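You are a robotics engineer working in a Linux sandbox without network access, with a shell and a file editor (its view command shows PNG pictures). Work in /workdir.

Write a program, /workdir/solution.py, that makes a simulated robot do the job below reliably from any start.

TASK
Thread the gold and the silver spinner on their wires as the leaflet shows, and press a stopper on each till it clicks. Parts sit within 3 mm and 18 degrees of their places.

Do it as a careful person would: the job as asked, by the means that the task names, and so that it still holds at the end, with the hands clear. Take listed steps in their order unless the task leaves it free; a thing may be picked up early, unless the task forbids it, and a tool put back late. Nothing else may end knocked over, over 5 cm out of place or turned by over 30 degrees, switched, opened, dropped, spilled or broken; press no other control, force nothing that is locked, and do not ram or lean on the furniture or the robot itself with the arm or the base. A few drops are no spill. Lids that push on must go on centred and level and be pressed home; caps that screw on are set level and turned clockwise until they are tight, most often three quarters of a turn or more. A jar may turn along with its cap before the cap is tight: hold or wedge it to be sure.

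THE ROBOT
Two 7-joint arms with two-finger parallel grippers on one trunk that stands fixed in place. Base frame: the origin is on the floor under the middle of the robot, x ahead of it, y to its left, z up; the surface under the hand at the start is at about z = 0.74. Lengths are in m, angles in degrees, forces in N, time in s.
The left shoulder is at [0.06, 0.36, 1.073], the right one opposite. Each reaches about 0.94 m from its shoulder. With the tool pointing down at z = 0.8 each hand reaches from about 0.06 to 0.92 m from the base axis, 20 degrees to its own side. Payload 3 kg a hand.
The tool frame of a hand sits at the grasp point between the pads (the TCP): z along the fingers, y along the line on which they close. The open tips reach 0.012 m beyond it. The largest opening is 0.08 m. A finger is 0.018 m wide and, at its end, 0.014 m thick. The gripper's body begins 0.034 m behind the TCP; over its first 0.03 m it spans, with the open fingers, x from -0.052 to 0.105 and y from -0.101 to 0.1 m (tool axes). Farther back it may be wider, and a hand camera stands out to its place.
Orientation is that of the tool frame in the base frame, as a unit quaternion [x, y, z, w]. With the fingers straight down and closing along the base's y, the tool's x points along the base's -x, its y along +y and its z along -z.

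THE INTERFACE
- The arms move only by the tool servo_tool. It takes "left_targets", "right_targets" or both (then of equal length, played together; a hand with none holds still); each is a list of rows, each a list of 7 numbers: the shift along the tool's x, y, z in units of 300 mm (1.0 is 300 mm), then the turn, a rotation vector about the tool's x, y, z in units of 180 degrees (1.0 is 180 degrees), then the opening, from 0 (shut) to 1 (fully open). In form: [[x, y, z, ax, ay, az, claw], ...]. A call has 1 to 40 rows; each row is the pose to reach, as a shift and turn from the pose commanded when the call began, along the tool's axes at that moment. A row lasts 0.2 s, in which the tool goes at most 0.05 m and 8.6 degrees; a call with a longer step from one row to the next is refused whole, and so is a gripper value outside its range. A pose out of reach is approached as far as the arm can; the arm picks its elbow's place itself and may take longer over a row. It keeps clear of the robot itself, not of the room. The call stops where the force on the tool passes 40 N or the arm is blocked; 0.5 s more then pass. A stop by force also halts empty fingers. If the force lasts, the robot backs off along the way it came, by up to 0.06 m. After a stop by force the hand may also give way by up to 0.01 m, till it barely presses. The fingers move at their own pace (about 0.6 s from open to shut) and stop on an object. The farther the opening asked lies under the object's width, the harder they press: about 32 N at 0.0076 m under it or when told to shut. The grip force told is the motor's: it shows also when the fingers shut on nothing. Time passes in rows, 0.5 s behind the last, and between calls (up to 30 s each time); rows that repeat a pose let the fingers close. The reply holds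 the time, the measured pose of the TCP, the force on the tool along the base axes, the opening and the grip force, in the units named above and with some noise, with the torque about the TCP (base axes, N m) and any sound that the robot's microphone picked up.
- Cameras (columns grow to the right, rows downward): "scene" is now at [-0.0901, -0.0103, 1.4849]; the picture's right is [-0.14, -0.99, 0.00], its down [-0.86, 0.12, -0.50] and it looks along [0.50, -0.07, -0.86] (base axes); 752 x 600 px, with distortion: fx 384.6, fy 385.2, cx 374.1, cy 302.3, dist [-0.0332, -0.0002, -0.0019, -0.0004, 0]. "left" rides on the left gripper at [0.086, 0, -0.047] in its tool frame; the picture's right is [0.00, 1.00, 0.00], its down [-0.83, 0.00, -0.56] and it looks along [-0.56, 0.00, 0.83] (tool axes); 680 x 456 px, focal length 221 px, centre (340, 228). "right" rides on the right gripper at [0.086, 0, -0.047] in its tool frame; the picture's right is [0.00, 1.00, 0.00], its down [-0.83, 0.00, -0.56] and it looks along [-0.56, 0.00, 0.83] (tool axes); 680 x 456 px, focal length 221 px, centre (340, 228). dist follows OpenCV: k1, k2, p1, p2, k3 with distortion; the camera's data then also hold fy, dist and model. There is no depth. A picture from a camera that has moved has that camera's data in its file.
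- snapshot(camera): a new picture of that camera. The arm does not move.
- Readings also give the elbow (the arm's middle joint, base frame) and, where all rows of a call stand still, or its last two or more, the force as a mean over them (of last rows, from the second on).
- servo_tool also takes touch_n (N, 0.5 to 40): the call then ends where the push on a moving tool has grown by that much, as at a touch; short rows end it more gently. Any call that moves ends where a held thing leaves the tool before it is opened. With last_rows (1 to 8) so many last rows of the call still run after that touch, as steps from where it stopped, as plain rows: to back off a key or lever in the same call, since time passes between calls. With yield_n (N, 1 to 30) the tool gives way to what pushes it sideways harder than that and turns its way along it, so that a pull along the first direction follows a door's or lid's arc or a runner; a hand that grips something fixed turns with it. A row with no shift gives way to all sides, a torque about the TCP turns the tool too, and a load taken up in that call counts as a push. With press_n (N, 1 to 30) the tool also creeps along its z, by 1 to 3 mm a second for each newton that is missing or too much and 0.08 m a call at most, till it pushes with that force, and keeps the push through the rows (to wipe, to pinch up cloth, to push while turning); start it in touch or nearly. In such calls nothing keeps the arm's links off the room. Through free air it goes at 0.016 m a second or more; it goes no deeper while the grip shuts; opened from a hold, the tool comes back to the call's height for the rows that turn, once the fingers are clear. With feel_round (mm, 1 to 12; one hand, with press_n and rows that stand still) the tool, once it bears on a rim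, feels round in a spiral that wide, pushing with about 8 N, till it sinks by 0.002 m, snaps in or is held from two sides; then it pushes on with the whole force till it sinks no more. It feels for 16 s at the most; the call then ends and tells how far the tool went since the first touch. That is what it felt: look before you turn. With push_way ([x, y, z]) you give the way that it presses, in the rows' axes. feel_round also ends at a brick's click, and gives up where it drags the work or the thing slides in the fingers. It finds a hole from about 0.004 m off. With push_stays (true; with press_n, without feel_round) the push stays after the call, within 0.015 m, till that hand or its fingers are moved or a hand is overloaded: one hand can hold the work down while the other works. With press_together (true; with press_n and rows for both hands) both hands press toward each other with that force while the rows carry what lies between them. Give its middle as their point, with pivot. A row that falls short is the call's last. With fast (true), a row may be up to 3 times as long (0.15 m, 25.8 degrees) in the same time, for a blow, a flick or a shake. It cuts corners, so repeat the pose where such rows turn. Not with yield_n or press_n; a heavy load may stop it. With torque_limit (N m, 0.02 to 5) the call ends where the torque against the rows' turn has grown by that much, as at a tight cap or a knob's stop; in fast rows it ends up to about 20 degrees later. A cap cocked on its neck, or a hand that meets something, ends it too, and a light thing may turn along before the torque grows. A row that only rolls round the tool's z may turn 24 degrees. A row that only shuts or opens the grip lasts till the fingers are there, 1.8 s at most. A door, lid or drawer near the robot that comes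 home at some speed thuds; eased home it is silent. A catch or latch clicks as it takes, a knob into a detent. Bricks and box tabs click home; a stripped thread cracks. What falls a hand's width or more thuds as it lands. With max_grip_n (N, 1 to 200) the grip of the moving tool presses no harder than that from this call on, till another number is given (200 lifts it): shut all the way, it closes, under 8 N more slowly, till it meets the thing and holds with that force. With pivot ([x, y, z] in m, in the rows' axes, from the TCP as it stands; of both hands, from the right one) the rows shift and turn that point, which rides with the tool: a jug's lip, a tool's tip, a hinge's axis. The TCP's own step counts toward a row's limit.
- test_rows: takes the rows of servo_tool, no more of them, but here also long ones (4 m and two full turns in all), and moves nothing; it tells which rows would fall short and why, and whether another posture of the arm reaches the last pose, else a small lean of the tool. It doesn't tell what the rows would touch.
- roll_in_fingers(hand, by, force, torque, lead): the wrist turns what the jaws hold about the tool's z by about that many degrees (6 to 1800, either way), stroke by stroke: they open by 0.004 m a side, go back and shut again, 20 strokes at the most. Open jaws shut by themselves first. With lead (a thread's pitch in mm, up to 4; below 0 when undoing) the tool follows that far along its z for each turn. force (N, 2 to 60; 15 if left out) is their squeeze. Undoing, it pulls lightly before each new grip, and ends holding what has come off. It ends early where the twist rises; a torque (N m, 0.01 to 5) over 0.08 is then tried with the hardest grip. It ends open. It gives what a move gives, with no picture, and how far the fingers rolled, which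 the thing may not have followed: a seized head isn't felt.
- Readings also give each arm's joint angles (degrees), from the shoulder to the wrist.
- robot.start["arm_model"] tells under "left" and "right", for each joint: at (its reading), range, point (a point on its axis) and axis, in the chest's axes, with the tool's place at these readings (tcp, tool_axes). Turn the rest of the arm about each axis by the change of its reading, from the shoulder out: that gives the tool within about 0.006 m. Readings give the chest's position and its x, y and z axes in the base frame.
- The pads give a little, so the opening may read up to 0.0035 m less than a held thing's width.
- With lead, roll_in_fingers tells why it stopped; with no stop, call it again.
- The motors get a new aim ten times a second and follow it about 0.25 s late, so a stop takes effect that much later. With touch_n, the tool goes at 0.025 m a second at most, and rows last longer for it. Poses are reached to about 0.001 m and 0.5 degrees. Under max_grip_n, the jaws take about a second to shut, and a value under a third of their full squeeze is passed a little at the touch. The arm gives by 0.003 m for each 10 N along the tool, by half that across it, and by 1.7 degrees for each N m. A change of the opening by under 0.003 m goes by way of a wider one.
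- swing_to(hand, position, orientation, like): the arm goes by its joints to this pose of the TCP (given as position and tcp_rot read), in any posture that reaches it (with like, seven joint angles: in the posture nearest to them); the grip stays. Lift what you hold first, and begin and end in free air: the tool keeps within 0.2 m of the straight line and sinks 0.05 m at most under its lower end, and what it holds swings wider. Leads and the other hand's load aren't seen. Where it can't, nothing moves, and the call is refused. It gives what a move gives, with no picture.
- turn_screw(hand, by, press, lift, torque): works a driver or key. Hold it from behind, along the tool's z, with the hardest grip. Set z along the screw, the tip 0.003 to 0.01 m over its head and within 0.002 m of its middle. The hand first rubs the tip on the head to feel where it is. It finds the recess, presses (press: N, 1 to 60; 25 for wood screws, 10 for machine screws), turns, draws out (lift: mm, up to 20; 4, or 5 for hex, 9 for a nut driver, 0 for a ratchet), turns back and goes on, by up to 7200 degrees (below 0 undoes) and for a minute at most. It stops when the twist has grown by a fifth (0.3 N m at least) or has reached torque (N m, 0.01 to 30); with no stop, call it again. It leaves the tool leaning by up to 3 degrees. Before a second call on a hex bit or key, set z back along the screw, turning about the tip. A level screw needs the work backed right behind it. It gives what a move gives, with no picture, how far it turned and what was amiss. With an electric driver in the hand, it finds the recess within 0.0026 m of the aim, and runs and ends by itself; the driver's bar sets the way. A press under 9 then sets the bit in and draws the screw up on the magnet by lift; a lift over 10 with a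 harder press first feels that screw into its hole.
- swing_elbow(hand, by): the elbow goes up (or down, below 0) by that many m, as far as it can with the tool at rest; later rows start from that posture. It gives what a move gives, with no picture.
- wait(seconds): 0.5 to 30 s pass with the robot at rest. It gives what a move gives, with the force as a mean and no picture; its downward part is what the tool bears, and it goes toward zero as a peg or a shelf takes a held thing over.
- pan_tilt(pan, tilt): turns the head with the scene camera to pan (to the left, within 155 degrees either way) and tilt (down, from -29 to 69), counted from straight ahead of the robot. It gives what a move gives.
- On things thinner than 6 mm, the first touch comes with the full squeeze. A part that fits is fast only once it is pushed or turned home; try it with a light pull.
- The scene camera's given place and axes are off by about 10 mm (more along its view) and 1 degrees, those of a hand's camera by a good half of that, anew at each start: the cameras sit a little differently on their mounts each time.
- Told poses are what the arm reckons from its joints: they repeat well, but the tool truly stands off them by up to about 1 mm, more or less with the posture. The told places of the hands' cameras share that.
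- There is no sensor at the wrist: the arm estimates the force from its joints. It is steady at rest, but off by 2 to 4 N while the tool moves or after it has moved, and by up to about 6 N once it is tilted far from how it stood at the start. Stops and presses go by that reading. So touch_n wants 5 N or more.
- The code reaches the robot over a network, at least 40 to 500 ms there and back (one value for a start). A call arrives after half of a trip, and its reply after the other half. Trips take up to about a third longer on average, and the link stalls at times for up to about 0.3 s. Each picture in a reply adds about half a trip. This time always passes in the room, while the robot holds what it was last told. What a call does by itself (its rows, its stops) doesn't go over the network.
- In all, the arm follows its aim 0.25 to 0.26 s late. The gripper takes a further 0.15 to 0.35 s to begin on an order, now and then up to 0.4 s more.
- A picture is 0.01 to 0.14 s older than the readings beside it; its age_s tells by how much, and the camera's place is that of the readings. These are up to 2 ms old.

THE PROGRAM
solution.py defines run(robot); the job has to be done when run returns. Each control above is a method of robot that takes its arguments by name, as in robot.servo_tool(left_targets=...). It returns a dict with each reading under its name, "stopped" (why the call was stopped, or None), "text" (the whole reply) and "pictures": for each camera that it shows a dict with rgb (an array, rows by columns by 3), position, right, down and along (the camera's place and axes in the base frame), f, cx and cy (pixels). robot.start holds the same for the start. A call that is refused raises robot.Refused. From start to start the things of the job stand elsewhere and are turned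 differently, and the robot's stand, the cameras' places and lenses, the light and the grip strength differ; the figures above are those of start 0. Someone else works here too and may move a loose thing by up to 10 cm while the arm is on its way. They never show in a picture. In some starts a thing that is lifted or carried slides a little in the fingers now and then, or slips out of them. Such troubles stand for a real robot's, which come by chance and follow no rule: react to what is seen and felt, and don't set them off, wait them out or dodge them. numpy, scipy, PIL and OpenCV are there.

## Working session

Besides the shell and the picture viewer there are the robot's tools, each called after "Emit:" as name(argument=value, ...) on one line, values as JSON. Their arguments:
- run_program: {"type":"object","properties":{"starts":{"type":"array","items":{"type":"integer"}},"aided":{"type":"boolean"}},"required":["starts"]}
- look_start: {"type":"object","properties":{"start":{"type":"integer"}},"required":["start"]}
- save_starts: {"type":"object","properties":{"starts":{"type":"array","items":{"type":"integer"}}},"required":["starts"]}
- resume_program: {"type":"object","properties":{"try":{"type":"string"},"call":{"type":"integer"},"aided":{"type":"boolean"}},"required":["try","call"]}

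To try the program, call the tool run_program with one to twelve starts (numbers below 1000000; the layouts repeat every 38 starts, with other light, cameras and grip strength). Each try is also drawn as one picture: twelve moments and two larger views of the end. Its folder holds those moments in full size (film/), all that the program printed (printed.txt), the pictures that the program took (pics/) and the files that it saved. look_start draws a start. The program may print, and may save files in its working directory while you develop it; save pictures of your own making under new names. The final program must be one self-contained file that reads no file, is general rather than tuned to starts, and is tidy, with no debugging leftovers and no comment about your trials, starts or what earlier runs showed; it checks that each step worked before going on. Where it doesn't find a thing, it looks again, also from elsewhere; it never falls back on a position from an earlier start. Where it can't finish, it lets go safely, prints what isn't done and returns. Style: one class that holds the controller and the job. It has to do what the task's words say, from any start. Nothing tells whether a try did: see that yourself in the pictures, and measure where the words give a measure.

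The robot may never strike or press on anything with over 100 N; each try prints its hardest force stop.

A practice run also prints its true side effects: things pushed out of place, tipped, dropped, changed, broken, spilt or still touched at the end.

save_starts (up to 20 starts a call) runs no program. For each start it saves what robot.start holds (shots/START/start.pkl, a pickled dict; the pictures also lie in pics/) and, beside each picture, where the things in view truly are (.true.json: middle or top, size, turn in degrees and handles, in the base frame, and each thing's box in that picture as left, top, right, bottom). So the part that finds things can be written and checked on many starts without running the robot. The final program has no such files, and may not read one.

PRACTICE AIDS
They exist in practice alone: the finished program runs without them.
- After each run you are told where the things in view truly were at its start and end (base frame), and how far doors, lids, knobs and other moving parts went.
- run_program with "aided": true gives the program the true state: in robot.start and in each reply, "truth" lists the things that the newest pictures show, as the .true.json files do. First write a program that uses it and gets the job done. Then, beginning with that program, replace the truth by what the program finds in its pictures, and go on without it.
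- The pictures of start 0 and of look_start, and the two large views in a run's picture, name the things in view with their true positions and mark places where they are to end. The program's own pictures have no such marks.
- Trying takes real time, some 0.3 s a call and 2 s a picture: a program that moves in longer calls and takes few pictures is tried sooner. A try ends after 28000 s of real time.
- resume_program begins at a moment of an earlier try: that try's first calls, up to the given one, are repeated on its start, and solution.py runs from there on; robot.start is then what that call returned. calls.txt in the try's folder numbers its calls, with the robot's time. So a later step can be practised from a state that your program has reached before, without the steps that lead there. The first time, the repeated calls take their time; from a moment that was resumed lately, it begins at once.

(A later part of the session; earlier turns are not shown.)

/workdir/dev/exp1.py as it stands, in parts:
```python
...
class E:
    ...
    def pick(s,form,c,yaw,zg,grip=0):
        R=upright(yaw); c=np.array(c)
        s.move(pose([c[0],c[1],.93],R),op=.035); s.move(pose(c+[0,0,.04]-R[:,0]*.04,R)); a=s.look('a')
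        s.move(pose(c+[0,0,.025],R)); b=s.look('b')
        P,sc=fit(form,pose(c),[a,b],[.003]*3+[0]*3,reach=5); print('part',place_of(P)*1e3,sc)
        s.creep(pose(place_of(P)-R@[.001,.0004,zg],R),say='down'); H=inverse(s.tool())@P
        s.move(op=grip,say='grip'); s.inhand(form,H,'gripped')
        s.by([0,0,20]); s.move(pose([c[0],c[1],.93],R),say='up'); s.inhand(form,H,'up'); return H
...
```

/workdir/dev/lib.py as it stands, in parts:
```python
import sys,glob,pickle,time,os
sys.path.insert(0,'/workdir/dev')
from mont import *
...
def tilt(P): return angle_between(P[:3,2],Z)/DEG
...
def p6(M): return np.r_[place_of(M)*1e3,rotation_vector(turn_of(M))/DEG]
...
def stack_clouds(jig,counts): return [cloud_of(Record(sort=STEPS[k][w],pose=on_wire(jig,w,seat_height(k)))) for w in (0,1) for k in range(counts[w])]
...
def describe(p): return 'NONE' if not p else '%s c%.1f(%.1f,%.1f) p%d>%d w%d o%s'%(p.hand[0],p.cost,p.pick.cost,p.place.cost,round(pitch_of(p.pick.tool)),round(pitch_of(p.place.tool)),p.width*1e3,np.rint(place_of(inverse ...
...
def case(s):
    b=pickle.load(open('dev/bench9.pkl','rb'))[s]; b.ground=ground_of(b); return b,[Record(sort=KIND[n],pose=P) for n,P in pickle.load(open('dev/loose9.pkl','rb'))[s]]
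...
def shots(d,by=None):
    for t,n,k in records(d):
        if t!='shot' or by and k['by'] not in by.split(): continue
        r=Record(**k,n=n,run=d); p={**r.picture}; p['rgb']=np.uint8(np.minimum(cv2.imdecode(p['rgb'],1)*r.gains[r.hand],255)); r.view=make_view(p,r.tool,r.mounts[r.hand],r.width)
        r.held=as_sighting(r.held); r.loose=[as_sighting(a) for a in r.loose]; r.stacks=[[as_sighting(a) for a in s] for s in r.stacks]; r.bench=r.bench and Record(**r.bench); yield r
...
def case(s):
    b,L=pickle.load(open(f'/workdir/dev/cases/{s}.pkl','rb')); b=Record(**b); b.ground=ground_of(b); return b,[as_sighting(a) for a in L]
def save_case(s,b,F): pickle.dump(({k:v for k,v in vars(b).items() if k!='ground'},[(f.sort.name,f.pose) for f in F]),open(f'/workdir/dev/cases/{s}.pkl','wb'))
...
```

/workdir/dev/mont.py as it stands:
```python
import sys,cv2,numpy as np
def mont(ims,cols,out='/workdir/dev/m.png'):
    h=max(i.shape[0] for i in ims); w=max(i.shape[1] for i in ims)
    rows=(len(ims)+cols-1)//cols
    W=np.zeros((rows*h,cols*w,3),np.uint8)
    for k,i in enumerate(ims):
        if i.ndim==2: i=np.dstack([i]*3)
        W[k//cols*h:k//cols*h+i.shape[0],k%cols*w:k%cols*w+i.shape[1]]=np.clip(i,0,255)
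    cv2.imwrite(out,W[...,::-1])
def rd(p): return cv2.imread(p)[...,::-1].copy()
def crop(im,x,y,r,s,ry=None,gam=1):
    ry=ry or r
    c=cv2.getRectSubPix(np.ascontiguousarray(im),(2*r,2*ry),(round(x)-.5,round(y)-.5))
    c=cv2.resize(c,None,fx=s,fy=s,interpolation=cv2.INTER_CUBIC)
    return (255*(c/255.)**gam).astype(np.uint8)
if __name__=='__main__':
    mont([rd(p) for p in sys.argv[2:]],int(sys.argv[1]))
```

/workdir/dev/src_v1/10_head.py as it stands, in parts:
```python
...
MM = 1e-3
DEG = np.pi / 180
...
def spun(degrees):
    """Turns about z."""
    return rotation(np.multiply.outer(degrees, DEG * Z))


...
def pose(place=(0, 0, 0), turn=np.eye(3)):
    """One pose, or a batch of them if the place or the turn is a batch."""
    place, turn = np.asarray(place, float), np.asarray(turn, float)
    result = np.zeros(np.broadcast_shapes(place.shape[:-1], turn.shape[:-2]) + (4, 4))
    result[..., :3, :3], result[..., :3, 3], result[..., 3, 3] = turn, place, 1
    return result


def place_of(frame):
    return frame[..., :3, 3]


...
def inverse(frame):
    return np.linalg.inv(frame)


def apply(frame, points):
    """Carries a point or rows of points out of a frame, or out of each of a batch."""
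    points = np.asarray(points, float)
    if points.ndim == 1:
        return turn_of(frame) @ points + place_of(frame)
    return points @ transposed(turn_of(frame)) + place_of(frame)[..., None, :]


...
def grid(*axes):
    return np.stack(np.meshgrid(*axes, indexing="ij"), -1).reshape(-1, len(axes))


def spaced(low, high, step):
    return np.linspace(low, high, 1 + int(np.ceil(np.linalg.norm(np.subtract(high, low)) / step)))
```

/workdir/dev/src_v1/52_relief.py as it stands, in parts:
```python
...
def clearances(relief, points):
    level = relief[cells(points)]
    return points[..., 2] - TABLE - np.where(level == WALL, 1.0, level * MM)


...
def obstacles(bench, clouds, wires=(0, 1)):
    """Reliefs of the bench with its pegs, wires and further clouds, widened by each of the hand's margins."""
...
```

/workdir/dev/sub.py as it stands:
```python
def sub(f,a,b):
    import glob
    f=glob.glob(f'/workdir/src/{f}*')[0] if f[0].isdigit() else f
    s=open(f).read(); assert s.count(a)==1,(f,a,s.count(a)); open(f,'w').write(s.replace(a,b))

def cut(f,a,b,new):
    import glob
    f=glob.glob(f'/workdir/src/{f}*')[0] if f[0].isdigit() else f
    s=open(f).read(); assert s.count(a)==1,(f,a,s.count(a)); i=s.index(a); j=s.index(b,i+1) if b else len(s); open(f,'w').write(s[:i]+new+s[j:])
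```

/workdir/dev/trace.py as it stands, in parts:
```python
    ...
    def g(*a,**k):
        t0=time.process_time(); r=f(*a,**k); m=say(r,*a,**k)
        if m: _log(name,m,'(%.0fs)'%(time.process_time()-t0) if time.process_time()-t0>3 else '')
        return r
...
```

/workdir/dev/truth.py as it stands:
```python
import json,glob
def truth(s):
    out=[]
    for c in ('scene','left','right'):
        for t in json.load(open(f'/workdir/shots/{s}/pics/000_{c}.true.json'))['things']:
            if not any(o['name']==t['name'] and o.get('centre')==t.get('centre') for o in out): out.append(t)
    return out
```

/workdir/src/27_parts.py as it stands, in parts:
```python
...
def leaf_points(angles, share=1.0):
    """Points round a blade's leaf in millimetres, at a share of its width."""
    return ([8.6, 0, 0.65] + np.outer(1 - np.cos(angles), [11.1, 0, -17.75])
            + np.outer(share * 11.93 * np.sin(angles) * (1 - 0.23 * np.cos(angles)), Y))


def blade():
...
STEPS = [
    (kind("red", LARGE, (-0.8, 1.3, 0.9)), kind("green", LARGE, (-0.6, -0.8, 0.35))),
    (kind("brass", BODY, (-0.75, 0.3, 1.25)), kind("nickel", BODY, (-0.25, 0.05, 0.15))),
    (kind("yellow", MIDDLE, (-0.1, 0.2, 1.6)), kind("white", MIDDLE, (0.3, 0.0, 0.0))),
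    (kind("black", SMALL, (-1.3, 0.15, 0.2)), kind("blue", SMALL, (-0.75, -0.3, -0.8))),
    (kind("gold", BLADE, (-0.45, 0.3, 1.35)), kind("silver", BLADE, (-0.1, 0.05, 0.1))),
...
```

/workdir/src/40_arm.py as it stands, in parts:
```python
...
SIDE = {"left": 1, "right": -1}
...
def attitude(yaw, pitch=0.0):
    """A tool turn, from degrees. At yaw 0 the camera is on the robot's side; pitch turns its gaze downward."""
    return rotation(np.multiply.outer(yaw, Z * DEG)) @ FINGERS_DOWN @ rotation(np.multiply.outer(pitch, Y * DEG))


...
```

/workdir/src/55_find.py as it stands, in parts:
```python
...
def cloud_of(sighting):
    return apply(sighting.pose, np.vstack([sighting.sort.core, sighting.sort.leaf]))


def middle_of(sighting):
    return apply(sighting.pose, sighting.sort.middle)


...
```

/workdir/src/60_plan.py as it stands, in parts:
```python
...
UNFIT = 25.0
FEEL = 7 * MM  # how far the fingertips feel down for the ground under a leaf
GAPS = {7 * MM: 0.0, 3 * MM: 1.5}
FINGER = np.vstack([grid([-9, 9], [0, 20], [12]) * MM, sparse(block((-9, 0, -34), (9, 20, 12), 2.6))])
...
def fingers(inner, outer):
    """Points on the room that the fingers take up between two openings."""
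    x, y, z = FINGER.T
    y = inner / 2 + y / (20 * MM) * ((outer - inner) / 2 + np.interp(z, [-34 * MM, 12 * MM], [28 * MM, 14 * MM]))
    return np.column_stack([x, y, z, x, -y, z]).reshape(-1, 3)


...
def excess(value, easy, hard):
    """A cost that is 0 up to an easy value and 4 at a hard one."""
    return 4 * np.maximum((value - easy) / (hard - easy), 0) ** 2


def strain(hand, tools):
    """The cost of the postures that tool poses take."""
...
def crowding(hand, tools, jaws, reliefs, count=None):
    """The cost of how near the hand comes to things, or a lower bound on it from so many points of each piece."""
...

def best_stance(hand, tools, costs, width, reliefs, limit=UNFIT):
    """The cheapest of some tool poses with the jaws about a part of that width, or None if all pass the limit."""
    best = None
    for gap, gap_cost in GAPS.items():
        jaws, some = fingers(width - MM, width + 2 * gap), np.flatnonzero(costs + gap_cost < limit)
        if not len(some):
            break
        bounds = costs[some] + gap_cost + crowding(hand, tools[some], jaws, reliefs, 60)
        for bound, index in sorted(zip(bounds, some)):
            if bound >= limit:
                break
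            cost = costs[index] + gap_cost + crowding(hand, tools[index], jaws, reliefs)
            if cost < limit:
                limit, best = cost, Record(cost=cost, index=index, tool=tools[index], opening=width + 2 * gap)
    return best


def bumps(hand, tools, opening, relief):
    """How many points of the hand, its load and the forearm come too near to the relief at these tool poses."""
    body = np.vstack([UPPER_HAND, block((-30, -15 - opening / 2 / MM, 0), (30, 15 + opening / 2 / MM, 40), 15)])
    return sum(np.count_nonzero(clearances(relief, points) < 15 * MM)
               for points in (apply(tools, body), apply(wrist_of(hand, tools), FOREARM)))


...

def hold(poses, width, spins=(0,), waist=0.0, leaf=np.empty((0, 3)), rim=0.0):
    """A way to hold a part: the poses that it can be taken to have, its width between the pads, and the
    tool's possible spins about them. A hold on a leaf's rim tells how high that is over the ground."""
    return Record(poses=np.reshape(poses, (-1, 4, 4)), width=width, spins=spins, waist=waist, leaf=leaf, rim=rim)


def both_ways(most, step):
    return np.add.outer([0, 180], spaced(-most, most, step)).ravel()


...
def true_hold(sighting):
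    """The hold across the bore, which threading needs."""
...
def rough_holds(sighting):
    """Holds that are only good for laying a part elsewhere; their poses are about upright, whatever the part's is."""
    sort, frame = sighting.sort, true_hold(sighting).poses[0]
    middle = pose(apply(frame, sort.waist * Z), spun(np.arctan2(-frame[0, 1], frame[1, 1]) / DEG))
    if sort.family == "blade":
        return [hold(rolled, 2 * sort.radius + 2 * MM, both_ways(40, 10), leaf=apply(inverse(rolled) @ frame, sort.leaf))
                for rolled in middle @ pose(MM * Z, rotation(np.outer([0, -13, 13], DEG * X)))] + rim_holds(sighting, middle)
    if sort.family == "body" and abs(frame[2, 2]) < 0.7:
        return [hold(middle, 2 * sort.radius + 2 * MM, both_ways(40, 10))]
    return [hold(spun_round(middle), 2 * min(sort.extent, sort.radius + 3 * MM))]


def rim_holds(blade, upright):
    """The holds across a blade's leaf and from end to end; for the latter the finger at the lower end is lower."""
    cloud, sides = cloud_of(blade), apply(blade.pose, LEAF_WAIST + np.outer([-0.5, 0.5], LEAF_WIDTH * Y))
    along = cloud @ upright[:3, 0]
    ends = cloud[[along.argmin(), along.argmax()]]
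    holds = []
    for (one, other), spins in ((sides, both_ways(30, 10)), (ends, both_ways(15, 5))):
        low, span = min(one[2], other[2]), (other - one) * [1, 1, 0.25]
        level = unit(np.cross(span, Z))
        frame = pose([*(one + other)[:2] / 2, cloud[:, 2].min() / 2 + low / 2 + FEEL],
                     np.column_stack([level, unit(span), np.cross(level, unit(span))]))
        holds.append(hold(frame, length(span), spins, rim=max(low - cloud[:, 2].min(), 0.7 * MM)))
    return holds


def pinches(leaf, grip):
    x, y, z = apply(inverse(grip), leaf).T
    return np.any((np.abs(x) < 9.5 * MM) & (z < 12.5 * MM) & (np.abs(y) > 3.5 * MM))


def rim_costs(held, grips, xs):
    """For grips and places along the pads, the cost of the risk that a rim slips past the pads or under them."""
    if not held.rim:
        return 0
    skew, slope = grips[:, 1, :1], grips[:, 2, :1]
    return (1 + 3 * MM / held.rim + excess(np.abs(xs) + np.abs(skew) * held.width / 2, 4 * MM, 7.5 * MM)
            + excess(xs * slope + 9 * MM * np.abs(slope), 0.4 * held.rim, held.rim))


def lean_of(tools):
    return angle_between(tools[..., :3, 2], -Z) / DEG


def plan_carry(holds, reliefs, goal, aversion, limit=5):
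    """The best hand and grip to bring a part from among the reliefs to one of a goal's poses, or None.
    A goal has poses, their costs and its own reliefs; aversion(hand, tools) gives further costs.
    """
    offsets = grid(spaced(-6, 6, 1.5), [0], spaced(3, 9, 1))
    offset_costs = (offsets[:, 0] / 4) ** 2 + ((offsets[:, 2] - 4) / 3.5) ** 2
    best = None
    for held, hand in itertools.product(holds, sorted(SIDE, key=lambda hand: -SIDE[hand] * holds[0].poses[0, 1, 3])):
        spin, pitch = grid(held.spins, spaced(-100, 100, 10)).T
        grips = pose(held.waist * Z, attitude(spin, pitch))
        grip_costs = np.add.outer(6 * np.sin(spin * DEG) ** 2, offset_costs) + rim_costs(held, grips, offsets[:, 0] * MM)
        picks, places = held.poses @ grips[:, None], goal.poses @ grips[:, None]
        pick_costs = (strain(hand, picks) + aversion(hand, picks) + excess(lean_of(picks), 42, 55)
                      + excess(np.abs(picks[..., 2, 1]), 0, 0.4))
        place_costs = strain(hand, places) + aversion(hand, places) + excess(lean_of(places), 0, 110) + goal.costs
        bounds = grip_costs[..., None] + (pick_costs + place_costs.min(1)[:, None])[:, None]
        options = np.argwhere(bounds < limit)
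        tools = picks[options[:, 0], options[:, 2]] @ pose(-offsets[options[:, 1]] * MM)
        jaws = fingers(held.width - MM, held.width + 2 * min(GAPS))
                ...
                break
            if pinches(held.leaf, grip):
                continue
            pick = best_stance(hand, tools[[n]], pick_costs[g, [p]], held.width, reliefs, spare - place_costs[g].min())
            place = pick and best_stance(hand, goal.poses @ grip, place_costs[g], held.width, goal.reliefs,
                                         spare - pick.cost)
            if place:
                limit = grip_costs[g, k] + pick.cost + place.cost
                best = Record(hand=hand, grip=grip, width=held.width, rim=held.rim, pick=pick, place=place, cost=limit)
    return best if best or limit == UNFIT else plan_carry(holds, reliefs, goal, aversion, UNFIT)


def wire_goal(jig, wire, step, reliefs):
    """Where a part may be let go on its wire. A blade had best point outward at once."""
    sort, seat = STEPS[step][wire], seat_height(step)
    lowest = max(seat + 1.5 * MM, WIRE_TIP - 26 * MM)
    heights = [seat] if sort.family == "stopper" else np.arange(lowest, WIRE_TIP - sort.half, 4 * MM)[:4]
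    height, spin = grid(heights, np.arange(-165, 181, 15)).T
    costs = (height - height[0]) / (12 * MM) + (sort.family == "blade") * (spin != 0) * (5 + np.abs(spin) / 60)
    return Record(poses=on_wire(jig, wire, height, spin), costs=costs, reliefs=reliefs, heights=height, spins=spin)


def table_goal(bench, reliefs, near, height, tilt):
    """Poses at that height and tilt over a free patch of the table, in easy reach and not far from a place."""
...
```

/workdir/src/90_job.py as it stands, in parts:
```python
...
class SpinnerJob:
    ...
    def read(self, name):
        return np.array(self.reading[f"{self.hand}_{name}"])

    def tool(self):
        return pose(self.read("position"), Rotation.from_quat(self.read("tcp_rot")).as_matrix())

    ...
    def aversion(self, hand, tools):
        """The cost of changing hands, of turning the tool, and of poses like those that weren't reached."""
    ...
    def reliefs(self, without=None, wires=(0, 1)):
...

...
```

```bash
cd /workdir && export OMP_NUM_THREADS=1; mkdir -p old && cp -r src old/src_rim; cat > /tmp/e.py <<'E'
import sys; sys.path.insert(0,'/workdir/dev')
from sub import *
sub('60','''FEEL = 7 * MM  # how far the fingertips feel down for the ground under a leaf
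''','')
cut('60','def best_stance','def bumps','''def worst(costs):
    """For each of some options, the highest cost along its path."""
    return np.reshape(costs, (len(costs), -1)).max(1)


def best_stance(hand, tools, costs, width, reliefs, limit=UNFIT):
    """The cheapest of some tool poses, or paths, with the jaws about a part of that width; None if all pass the limit."""
    best = None
    for gap, gap_cost in GAPS.items():
        jaws, some = fingers(width - MM, width + 2 * gap), np.flatnonzero(costs + gap_cost < limit)
        if not len(some):
            break
        bounds = costs[some] + gap_cost + worst(crowding(hand, tools[some], jaws, reliefs, 60))
        for bound, index in sorted(zip(bounds, some)):
            if bound >= limit:
                break
            cost = costs[index] + gap_cost + crowding(hand, tools[index], jaws, reliefs).max()
            if cost < limit:
                limit = cost
                best = Record(hand=hand, cost=cost, index=index, tool=tools[index], opening=width + 2 * gap)
    return best


def best_stroke(paths, costs, width, reliefs, aversion, limit=UNFIT):
    """The cheapest of some paths of the tool, with either hand, or None."""
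    strokes = [best_stance(hand, paths, costs + worst(strain(hand, paths) + aversion(hand, paths)), width, reliefs, limit)
               for hand in SIDE]
    return min(filter(None, strokes), key=lambda stroke: stroke.cost, default=None)


''')
cut('60','def hold(','def both_ways','''def hold(poses, width, spins=(0,), waist=0.0, leaf=np.empty((0, 3))):
    """A way to hold a part: the poses that it can be taken to have, its width between the pads, and the
    tool's possible spins about them."""
    return Record(poses=np.reshape(poses, (-1, 4, 4)), width=width, spins=spins, waist=waist, leaf=leaf)


''')
sub('60',' + rim_holds(sighting, middle)','')
cut('60','def rim_holds','def pinches','')
cut('60','def rim_costs','def lean_of','')
sub('60',' + rim_costs(held, grips, offsets[:, 0] * MM)','')
sub('60','rim=held.rim, ','')
sub('60','''def wire_goal(''','''def sweeps(centre, shifts, turns):
    """For each level shift and turn (in degrees) of a thing about its centre, that motion in 25 even stages."""
    stages = [pose(centre + share * shifts, spun(share * turns)) for share in np.linspace(0, 1, 25)]
    return np.stack(stages, 1) @ pose(-centre)


def unhindered(motions, points, relief):
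    """Which motions take a thing's points to a free place without running them further into anything."""
    jams = np.count_nonzero(clearances(relief, apply(motions, points)) < -2.5 * MM, axis=-1)
    return (jams.max(1) <= 1.3 * jams[:, 0]) & (jams[:, -1] == 0)


def awkwardness(frames, grips, width, reliefs):
    """For a batch of a part's poses, about what it costs to pick it up with the best of some grips."""
    tools, jaws = frames[:, None] @ grips, fingers(width, width + 2 * min(GAPS))
    costs = [strain(hand, tools) + crowding(hand, tools, jaws, reliefs, 250) for hand in SIDE]
    return np.min(costs + excess(lean_of(tools), 42, 55), axis=(0, 2), initial=np.inf)


def plan_slide(blade, reliefs, aversion):
    """The best stroke of the shut fingertips that slides a blade to where it is easier to grip, or None."""
    heading, distance, turn = grid(np.arange(0, 360, 15), [0.03, 0.055, 0.085, 0.12], [-35, 0, 35]).T
    motions = sweeps(middle_of(blade), distance[:, None] * (spun(heading) @ X), turn)
    free = unhindered(motions, apply(blade.pose, blade.sort.outside), reliefs[1])
    grips = [grip for grip in pose(turn=attitude(*grid([0, 180], spaced(-100, 100, 20)).T)) @ pose(-9 * MM * Z)
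             if not pinches(blade.sort.leaf, grip) and lean_of(blade.pose @ grip) < 55]
    ends = [awkwardness(motions[free, stage] @ blade.pose, np.reshape(grips, (-1, 4, 4)), 8 * MM, reliefs)
            for stage in (-5, -1)]
    costs = 3 * np.log1p(np.mean(ends, axis=0)) + (20 * distance + np.abs(turn) / 35)[free]
    turns = attitude(*grid(np.arange(0, 360, 15), spaced(-40, 40, 10)).T)
    spots = apply(blade.pose, leaf_points(np.array([60, 90, 115]) * DEG, 0) * MM)
    presses = (pose(spots[:, None] + 9 * MM * np.abs(turns[:, 2, :1]) * Z, turns) @ pose(-12 * MM * Z)).reshape(-1, 4, 4)
    best = None
    for index in np.argsort(costs)[:20]:
        paths = motions[free][index, ::6] @ presses[:, None]
        best = best_stroke(paths, costs[index] + lean_of(presses) / 15, -4 * MM, reliefs, aversion,
                           best.cost if best else 1.5 * UNFIT) or best
    return best


def wire_goal(''')
E
python /tmp/e.py; cat > dev/plan1.py <<'E'
exec(open('/workdir/dev/lib.py').read())
for s in sorted(int(f[:-4]) for f in os.listdir('dev/cases'))[int(sys.argv[1])::2] if len(sys.argv[1])==1 else eval(sys.argv[1]):
    b,L=case(s)
    for w in (0,1):
        f=[f for f in L if f.sort is STEPS[4][w]]
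        if not f: continue
        f=f[0]; C=[cloud_of(g) for g in L if g is not f and (any(g.sort is d for st in STEPS[5:] for d in st) or g.sort is STEPS[4][1])]+stack_clouds(b.jig,[4+w,4]); R=obstacles(b,C)
        G=wire_goal(b.jig,w,4,obstacles(b,C,[1-w])); o=[]
        for k in range(4):
            p=plan_carry([true_hold(f)],R,G,lambda h,t:0)
            if p and p.pick.cost<6: o and o.append('DIRECT '+describe(p)); break
            q=plan_carry(rough_holds(f),R,table_goal(b,R,place_of(f.pose),.02,0),lambda h,t:0); o.append('d %s r %s'%(p and '%.0f'%p.pick.cost,q and '%.0f/%.0f'%(q.pick.cost,q.cost)))
            if q and q.pick.cost<6: break
            t0=time.time(); st=plan_slide(f,R,lambda h,t:0)
            if not st: o.append('NOSLIDE'); break
            M=st.tool[-1]@inverse(st.tool[0]); m0=middle_of(f); f.pose=M@f.pose
            o.append('slide %s c%.1f lean%.0f %s %.0f (%.0fs)'%(st.hand[0],st.cost,lean_of(st.tool[0]),np.rint((middle_of(f)-m0)[:2]*1e3),p6(M)[5],time.time()-t0))
        if o: print(s,f.sort.name,'t%d'%tilt(f.pose),' | '.join(o),flush=True)
E
cat > /tmp/a.py <<'E'
exec(open('/workdir/dev/lib.py').read())
for s in (24,26,27,28):
    r=next(shots('023_start%d'%s,'examine')); r.bench.ground=None; save_case(s,r.bench,r.loose); print(s,len(r.loose))
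E
python /tmp/a.py; python dev/plan1.py 0 > /tmp/p0 2>&1 & python dev/plan1.py 1 > /tmp/p1 2>&1; wait; cat /tmp/p0 /tmp/p1
```

```text
24 14
26 14
27 14
28 14
2 gold blade t49 d None r None | NOSLIDE
2 silver blade t40 d 7 r 12/17 | NOSLIDE
4 gold blade t51 d None r 0/7
4 silver blade t41 d None r None | NOSLIDE
6 silver blade t48 d None r 15/23 | NOSLIDE
8 silver blade t41 d None r None | NOSLIDE
10 gold blade t39 d 7 r 1/3
12 silver blade t42 d None r None | NOSLIDE
14 gold blade t40 d None r None | NOSLIDE
18 silver blade t43 d None r None | NOSLIDE
20 silver blade t40 d None r None | NOSLIDE
22 gold blade t52 d None r 4/10
22 silver blade t120 d None r 1/4
24 gold blade t39 d None r None | NOSLIDE
35 gold blade t52 d None r None | NOSLIDE
37 silver blade t40 d None r None | NOSLIDE
1 silver blade t38 d None r None | NOSLIDE
3 gold blade t122 d None r 7/11 | slide l c19.1 lean40 [-39. -39.] -35 (0s) | d None r 9/10 | slide l c15.5 lean20 [15. 26.] -0 (1s) | d None r 8/13 | slide l c13.4 lean30 [ -8. -29.] 0 (1s) | d None r 12/14 | slide l c14.4 lean30 [ 8. 29.] 0 (1s)
5 gold blade t44 d 6 r 0/2
7 gold blade t122 d None r None | slide l c12.2 lean10 [-29.  -8.] 0 (1s) | DIRECT l c14.1(0.7,10.7) p43>-80 w7 o[-5.  7.]
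9 gold blade t40 d None r 0/4
9 silver blade t43 d None r None | NOSLIDE
11 gold blade t42 d None r None | NOSLIDE
13 silver blade t40 d None r None | NOSLIDE
15 gold blade t41 d None r None | NOSLIDE
17 gold blade t43 d 13 r 1/3
21 silver blade t119 d None r 9/15 | slide r c13.2 lean10 [-26. -15.] -0 (0s) | d None r 2/6
23 gold blade t51 d None r 0/6
23 silver blade t40 d None r None | NOSLIDE
29 gold blade t122 d None r 4/7
29 silver blade t46 d None r None | NOSLIDE
31 gold blade t28 d 11 r 2/5
31 silver blade t41 d None r None | NOSLIDE
34 silver blade t54 d 8 r 0/3
36 gold blade t30 d 9 r 1/5
36 silver blade t40 d 13 r 5/9
```

```bash
cd /workdir && export OMP_NUM_THREADS=1; grep -h -B1 "set_jaws" runs/023_*/out.txt | grep -E "w(7|9|24|52) " | awk '{$1="";$2="";$3="";print}' | sort -k4,4 | awk '{printf "%s;", $0}'; cat > /tmp/a.py <<'E'
exec(open('/workdir/dev/lib.py').read())
b,L=case(24); f=[f for f in L if f.sort is STEPS[4][0]][0]; R=obstacles(b,[])
print([(s,p,round(lean_of(f.pose@g)),pinches(f.sort.leaf,g)) for s,p in grid([0,180],spaced(-100,100,20)).tolist() for g in [pose(turn=attitude(s,p))@pose(-9*MM*Z)] if lean_of(f.pose@g)<55])
print(np.sort(clearances(R[1],apply(f.pose,f.sort.outside)))[:8]*1e3, apply(f.pose, leaf_points(np.array([60, 90, 115]) * DEG, 0) * MM))
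print(plan_slide(f,R,lambda h,t:0))
E
python /tmp/a.py | cut -c1-600 | head
```

```text
   l c10.1(0.8,7.4) p1>-40 w7 o[3. 8.];   l c10.2(0.6,7.7) p9>50 w7 o[-3. 8.];   l c3.0(0.7,0.8) p-11>30 w7 o[-1.5 8. ];   l c3.2(0.3,1.6) p-1>40 w7 o[-3. 7.];   l c3.3(0.3,1.7) p-1>40 w7 o[-3. 7.];   l c3.4(0.2,1.3) p-1>40 w7 o[-3. 8.];   l c3.5(0.5,1.6) p-1>40 w7 o[-3. 7.];   l c3.6(0.3,1.4) p2>-40 w7 o[3. 8.];   l c4.1(0.8,1.4) p-1>40 w7 o[-3. 8.];   l c4.4(0.2,1.6) p-2>50 w7 o[-4.5 8. ];   l c5.8(1.0,2.2) p-9>-50 w7 o[3. 9.];   r c10.7(1.0,9.1) p46>-70 w7 o[-1.5 6. ];   r c10.8(0.6,8.3) p-9>-50 w7 o[3. 8.];   r c11.0(0.5,9.9) p32>-80 w7 o[-1.5 6. ];   r c13.5(2.5,9.9) p41>-80 w7 o[-3. 6.];   r c13.9(1.5,11.1) p-22>100 w7 o[0. 8.];   r c15.6(0.4,12.6) p35>-90 w7 o[-4.5 8. ];   r c15.6(0.4,12.6) p36>-90 w7 o[-4.5 8. ];   r c3.6(0.2,1.5) p1>-40 w7 o[3. 8.];   r c3.8(0.5,1.4) p1>-40 w7 o[3. 8.];   r c4.0(1.3,1.4) p1>-40 w7 o[3. 7.];   r c4.6(1.9,1.4) p-1>40 w7 o[-3. 7.];   r c4.8(1.0,1.7) p11>-30 w7 o[1.5 9. ];   r c6.8(3.6,1.0) p11>-30 w7 o[1.5 9. ];   r c7.2(3.9,1.1) p-11>30 w7 o[-1.5 9. ];   r c8.6(5.2,1.3) p-21>20 w7 o[-1.5 9. ];   r c9.7(0.2,7.6) p2>-40 w7 o[3. 8.];   l c16.2(14.3,0.6) p40>40 w9 o[-3. 4.];   l c7.9(0.9,0.2) p-10>-10 w9 o[-6. 9.];[(0.0, 0.0, 39, np.True_), (0.0, 20.0, 19, np.True_), (0.0, 40.0, 1, np.True_), (0.0, 60.0, 21, np.True_), (0.0, 80.0, 41, np.True_), (180.0, -80.0, 41, np.True_), (180.0, -60.0, 21, np.True_), (180.0, -40.0, 1, np.True_), (180.0, -20.0, 19, np.True_), (180.0, 0.0, 39, np.True_)]
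[-0.5  -0.24  0.1   0.3   0.39  1.    1.52  1.54] [[0.57 0.13 0.75]
 [0.56 0.13 0.75]
 [0.56 0.13 0.74]]
None
```

```bash
cd /workdir && export OMP_NUM_THREADS=1; cat > /tmp/e.py <<'E'
import sys; sys.path.insert(0,'/workdir/dev')
from sub import *
cut('60','    grips = [grip for grip in pose(turn=attitude','    ends = [awk','''    grips = pose(turn=attitude(*grid([0, 180], spaced(-100, 100, 10)).T))[:, None] @ pose(grid([-4, 4], [0], [-8.5]) * MM)
    grips = [grip for grip in np.vstack(grips) if lean_of(blade.pose @ grip) < 50 and not pinches(blade.sort.leaf, grip)]
''')
E
python /tmp/e.py; grep -n "def plan_slide" -A26 src/60_plan.py | head -12; python dev/plan1.py "[2,4,6,8,12,14,18,20,24,35,37]" > /tmp/p0 2>&1 & python dev/plan1.py "[1,3,7,9,11,13,15,21,23,29,31]" > /tmp/p1 2>&1; wait; cat /tmp/p0 /tmp/p1
```

```text
217:def plan_slide(blade, reliefs, aversion):
218-    """The best stroke of the shut fingertips that slides a blade to where it is easier to grip, or None."""
219-    heading, distance, turn = grid(np.arange(0, 360, 15), [0.03, 0.055, 0.085, 0.12], [-35, 0, 35]).T
220-    motions = sweeps(middle_of(blade), distance[:, None] * (spun(heading) @ X), turn)
221-    free = unhindered(motions, apply(blade.pose, blade.sort.outside), reliefs[1])
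222-    grips = pose(turn=attitude(*grid([0, 180], spaced(-100, 100, 10)).T))[:, None] @ pose(grid([-4, 4], [0], [-8.5]) * MM)
223-    grips = [grip for grip in np.vstack(grips) if lean_of(blade.pose @ grip) < 50 and not pinches(blade.sort.leaf, grip)]
224-    ends = [awkwardness(motions[free, stage] @ blade.pose, np.reshape(grips, (-1, 4, 4)), 8 * MM, reliefs)
225-            for stage in (-5, -1)]
226-    costs = 3 * np.log1p(np.mean(ends, axis=0)) + (20 * distance + np.abs(turn) / 35)[free]
227-    turns = attitude(*grid(np.arange(0, 360, 15), spaced(-40, 40, 10)).T)
228-    spots = apply(blade.pose, leaf_points(np.array([60, 90, 115]) * DEG, 0) * MM)
2 gold blade t49 d None r None | slide l c0.9 lean0 [ 15. -26.] -0 (1s) | DIRECT r c4.4(0.6,1.9) p1>50 w7 o[-3.  8.]
2 silver blade t40 d 7 r 12/17 | slide r c1.1 lean0 [  8. -29.] 0 (1s) | DIRECT r c2.6(0.1,1.1) p0>40 w7 o[-3.  7.]
4 gold blade t51 d None r 0/7
4 silver blade t41 d None r None | slide r c3.9 lean10 [-22. -82.] 0 (1s) | DIRECT r c3.5(0.9,1.2) p1>-40 w7 o[3. 7.]
6 silver blade t48 d None r 15/23 | slide r c22.2 lean10 [-22.  82.] 35 (0s) | d None r 0/2
8 silver blade t41 d None r None | slide r c2.3 lean0 [-60. -60.] 0 (1s) | DIRECT r c1.0(0.2,0.7) p22>-20 w7 o[2. 4.]
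12 silver blade t42 d None r None | slide r c5.5 lean0 [-30.  -0.] -35 (1s) | DIRECT r c4.1(0.6,1.0) p-2>40 w7 o[-3.  9.]
14 gold blade t40 d None r None | slide l c6.4 lean20 [26. 15.] 0 (1s) | DIRECT l c12.1(3.0,6.8) p-10>30 w7 o[-2.  9.]
18 silver blade t43 d None r None | slide r c10.0 lean10 [-48.  28.] 35 (1s) | d 7 r 0/3
20 silver blade t40 d None r None | slide r c2.7 lean0 [-48. -28.] 35 (1s) | DIRECT r c4.7(0.3,2.5) p0>-40 w7 o[3. 8.]
24 gold blade t39 d None r None | slide l c1.4 lean0 [-15. -26.] -0 (1s) | DIRECT r c2.5(0.2,1.0) p-1>-40 w7 o[3. 7.]
35 gold blade t52 d None r None | slide l c19.1 lean10 [-8. 29.] 0 (1s) | d None r None | slide l c18.1 lean0 [-29.   8.] 0 (1s) | d None r 2/8
37 silver blade t40 d None r None | slide r c19.5 lean10 [-85. -85.] -0 (2s) | DIRECT r c5.2(1.6,0.9) p1>-40 w7 o[3. 9.]
1 silver blade t38 d None r None | slide r c2.1 lean0 [-27. -48.] 0 (1s) | DIRECT r c3.3(0.2,1.2) p-1>-40 w7 o[3. 8.]
3 gold blade t122 d None r 7/11 | slide l c16.9 lean30 [-27. -48.] -35 (1s) | d None r 14/15 | slide l c12.0 lean30 [-26. -15.] 0 (1s) | d None r 4/5
7 gold blade t122 d None r None | slide l c10.4 lean10 [-53. -14.] 0 (1s) | DIRECT l c13.9(0.5,10.6) p43>-80 w7 o[-5.  8.]
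9 gold blade t40 d None r 0/4
9 silver blade t43 d None r None | slide r c14.9 lean10 [-55.  -0.] -0 (1s) | DIRECT r c6.6(1.0,0.6) p-4>40 w7 o[-6.  9.]
11 gold blade t42 d None r None | slide l c10.5 lean20 [-42.  74.] -0 (1s) | DIRECT l c12.9(1.8,7.6) p7>50 w7 o[-5.  9.]
13 silver blade t40 d None r None | slide r c4.5 lean10 [-22. -82.] -35 (1s) | DIRECT r c5.2(2.3,1.0) p0>-40 w7 o[3. 8.]
15 gold blade t41 d None r None | slide l c15.2 lean20 [-14.  53.] 35 (1s) | d 10 r 16/18 | slide l c5.5 lean20 [-22.  82.] 35 (1s) | DIRECT l c4.0(0.4,1.7) p-1>40 w7 o[-3.  8.]
21 silver blade t119 d None r 9/15 | slide r c11.8 lean10 [-27. -48.] -0 (1s) | d None r 3/6
23 gold blade t51 d None r 0/6
23 silver blade t40 d None r None | slide r c1.2 lean0 [-15.  26.] 0 (1s) | DIRECT l c3.4(0.6,0.9) p0>40 w7 o[-3.  8.]
29 gold blade t122 d None r 4/7
29 silver blade t46 d None r None | slide r c16.8 lean10 [-15.  26.] 0 (1s) | d None r 0/2
31 gold blade t28 d 11 r 2/5
31 silver blade t41 d None r None | slide r c9.5 lean10 [-42. -74.] -0 (1s) | DIRECT r c14.3(4.5,7.2) p-2>40 w7 o[-3.  9.]
```

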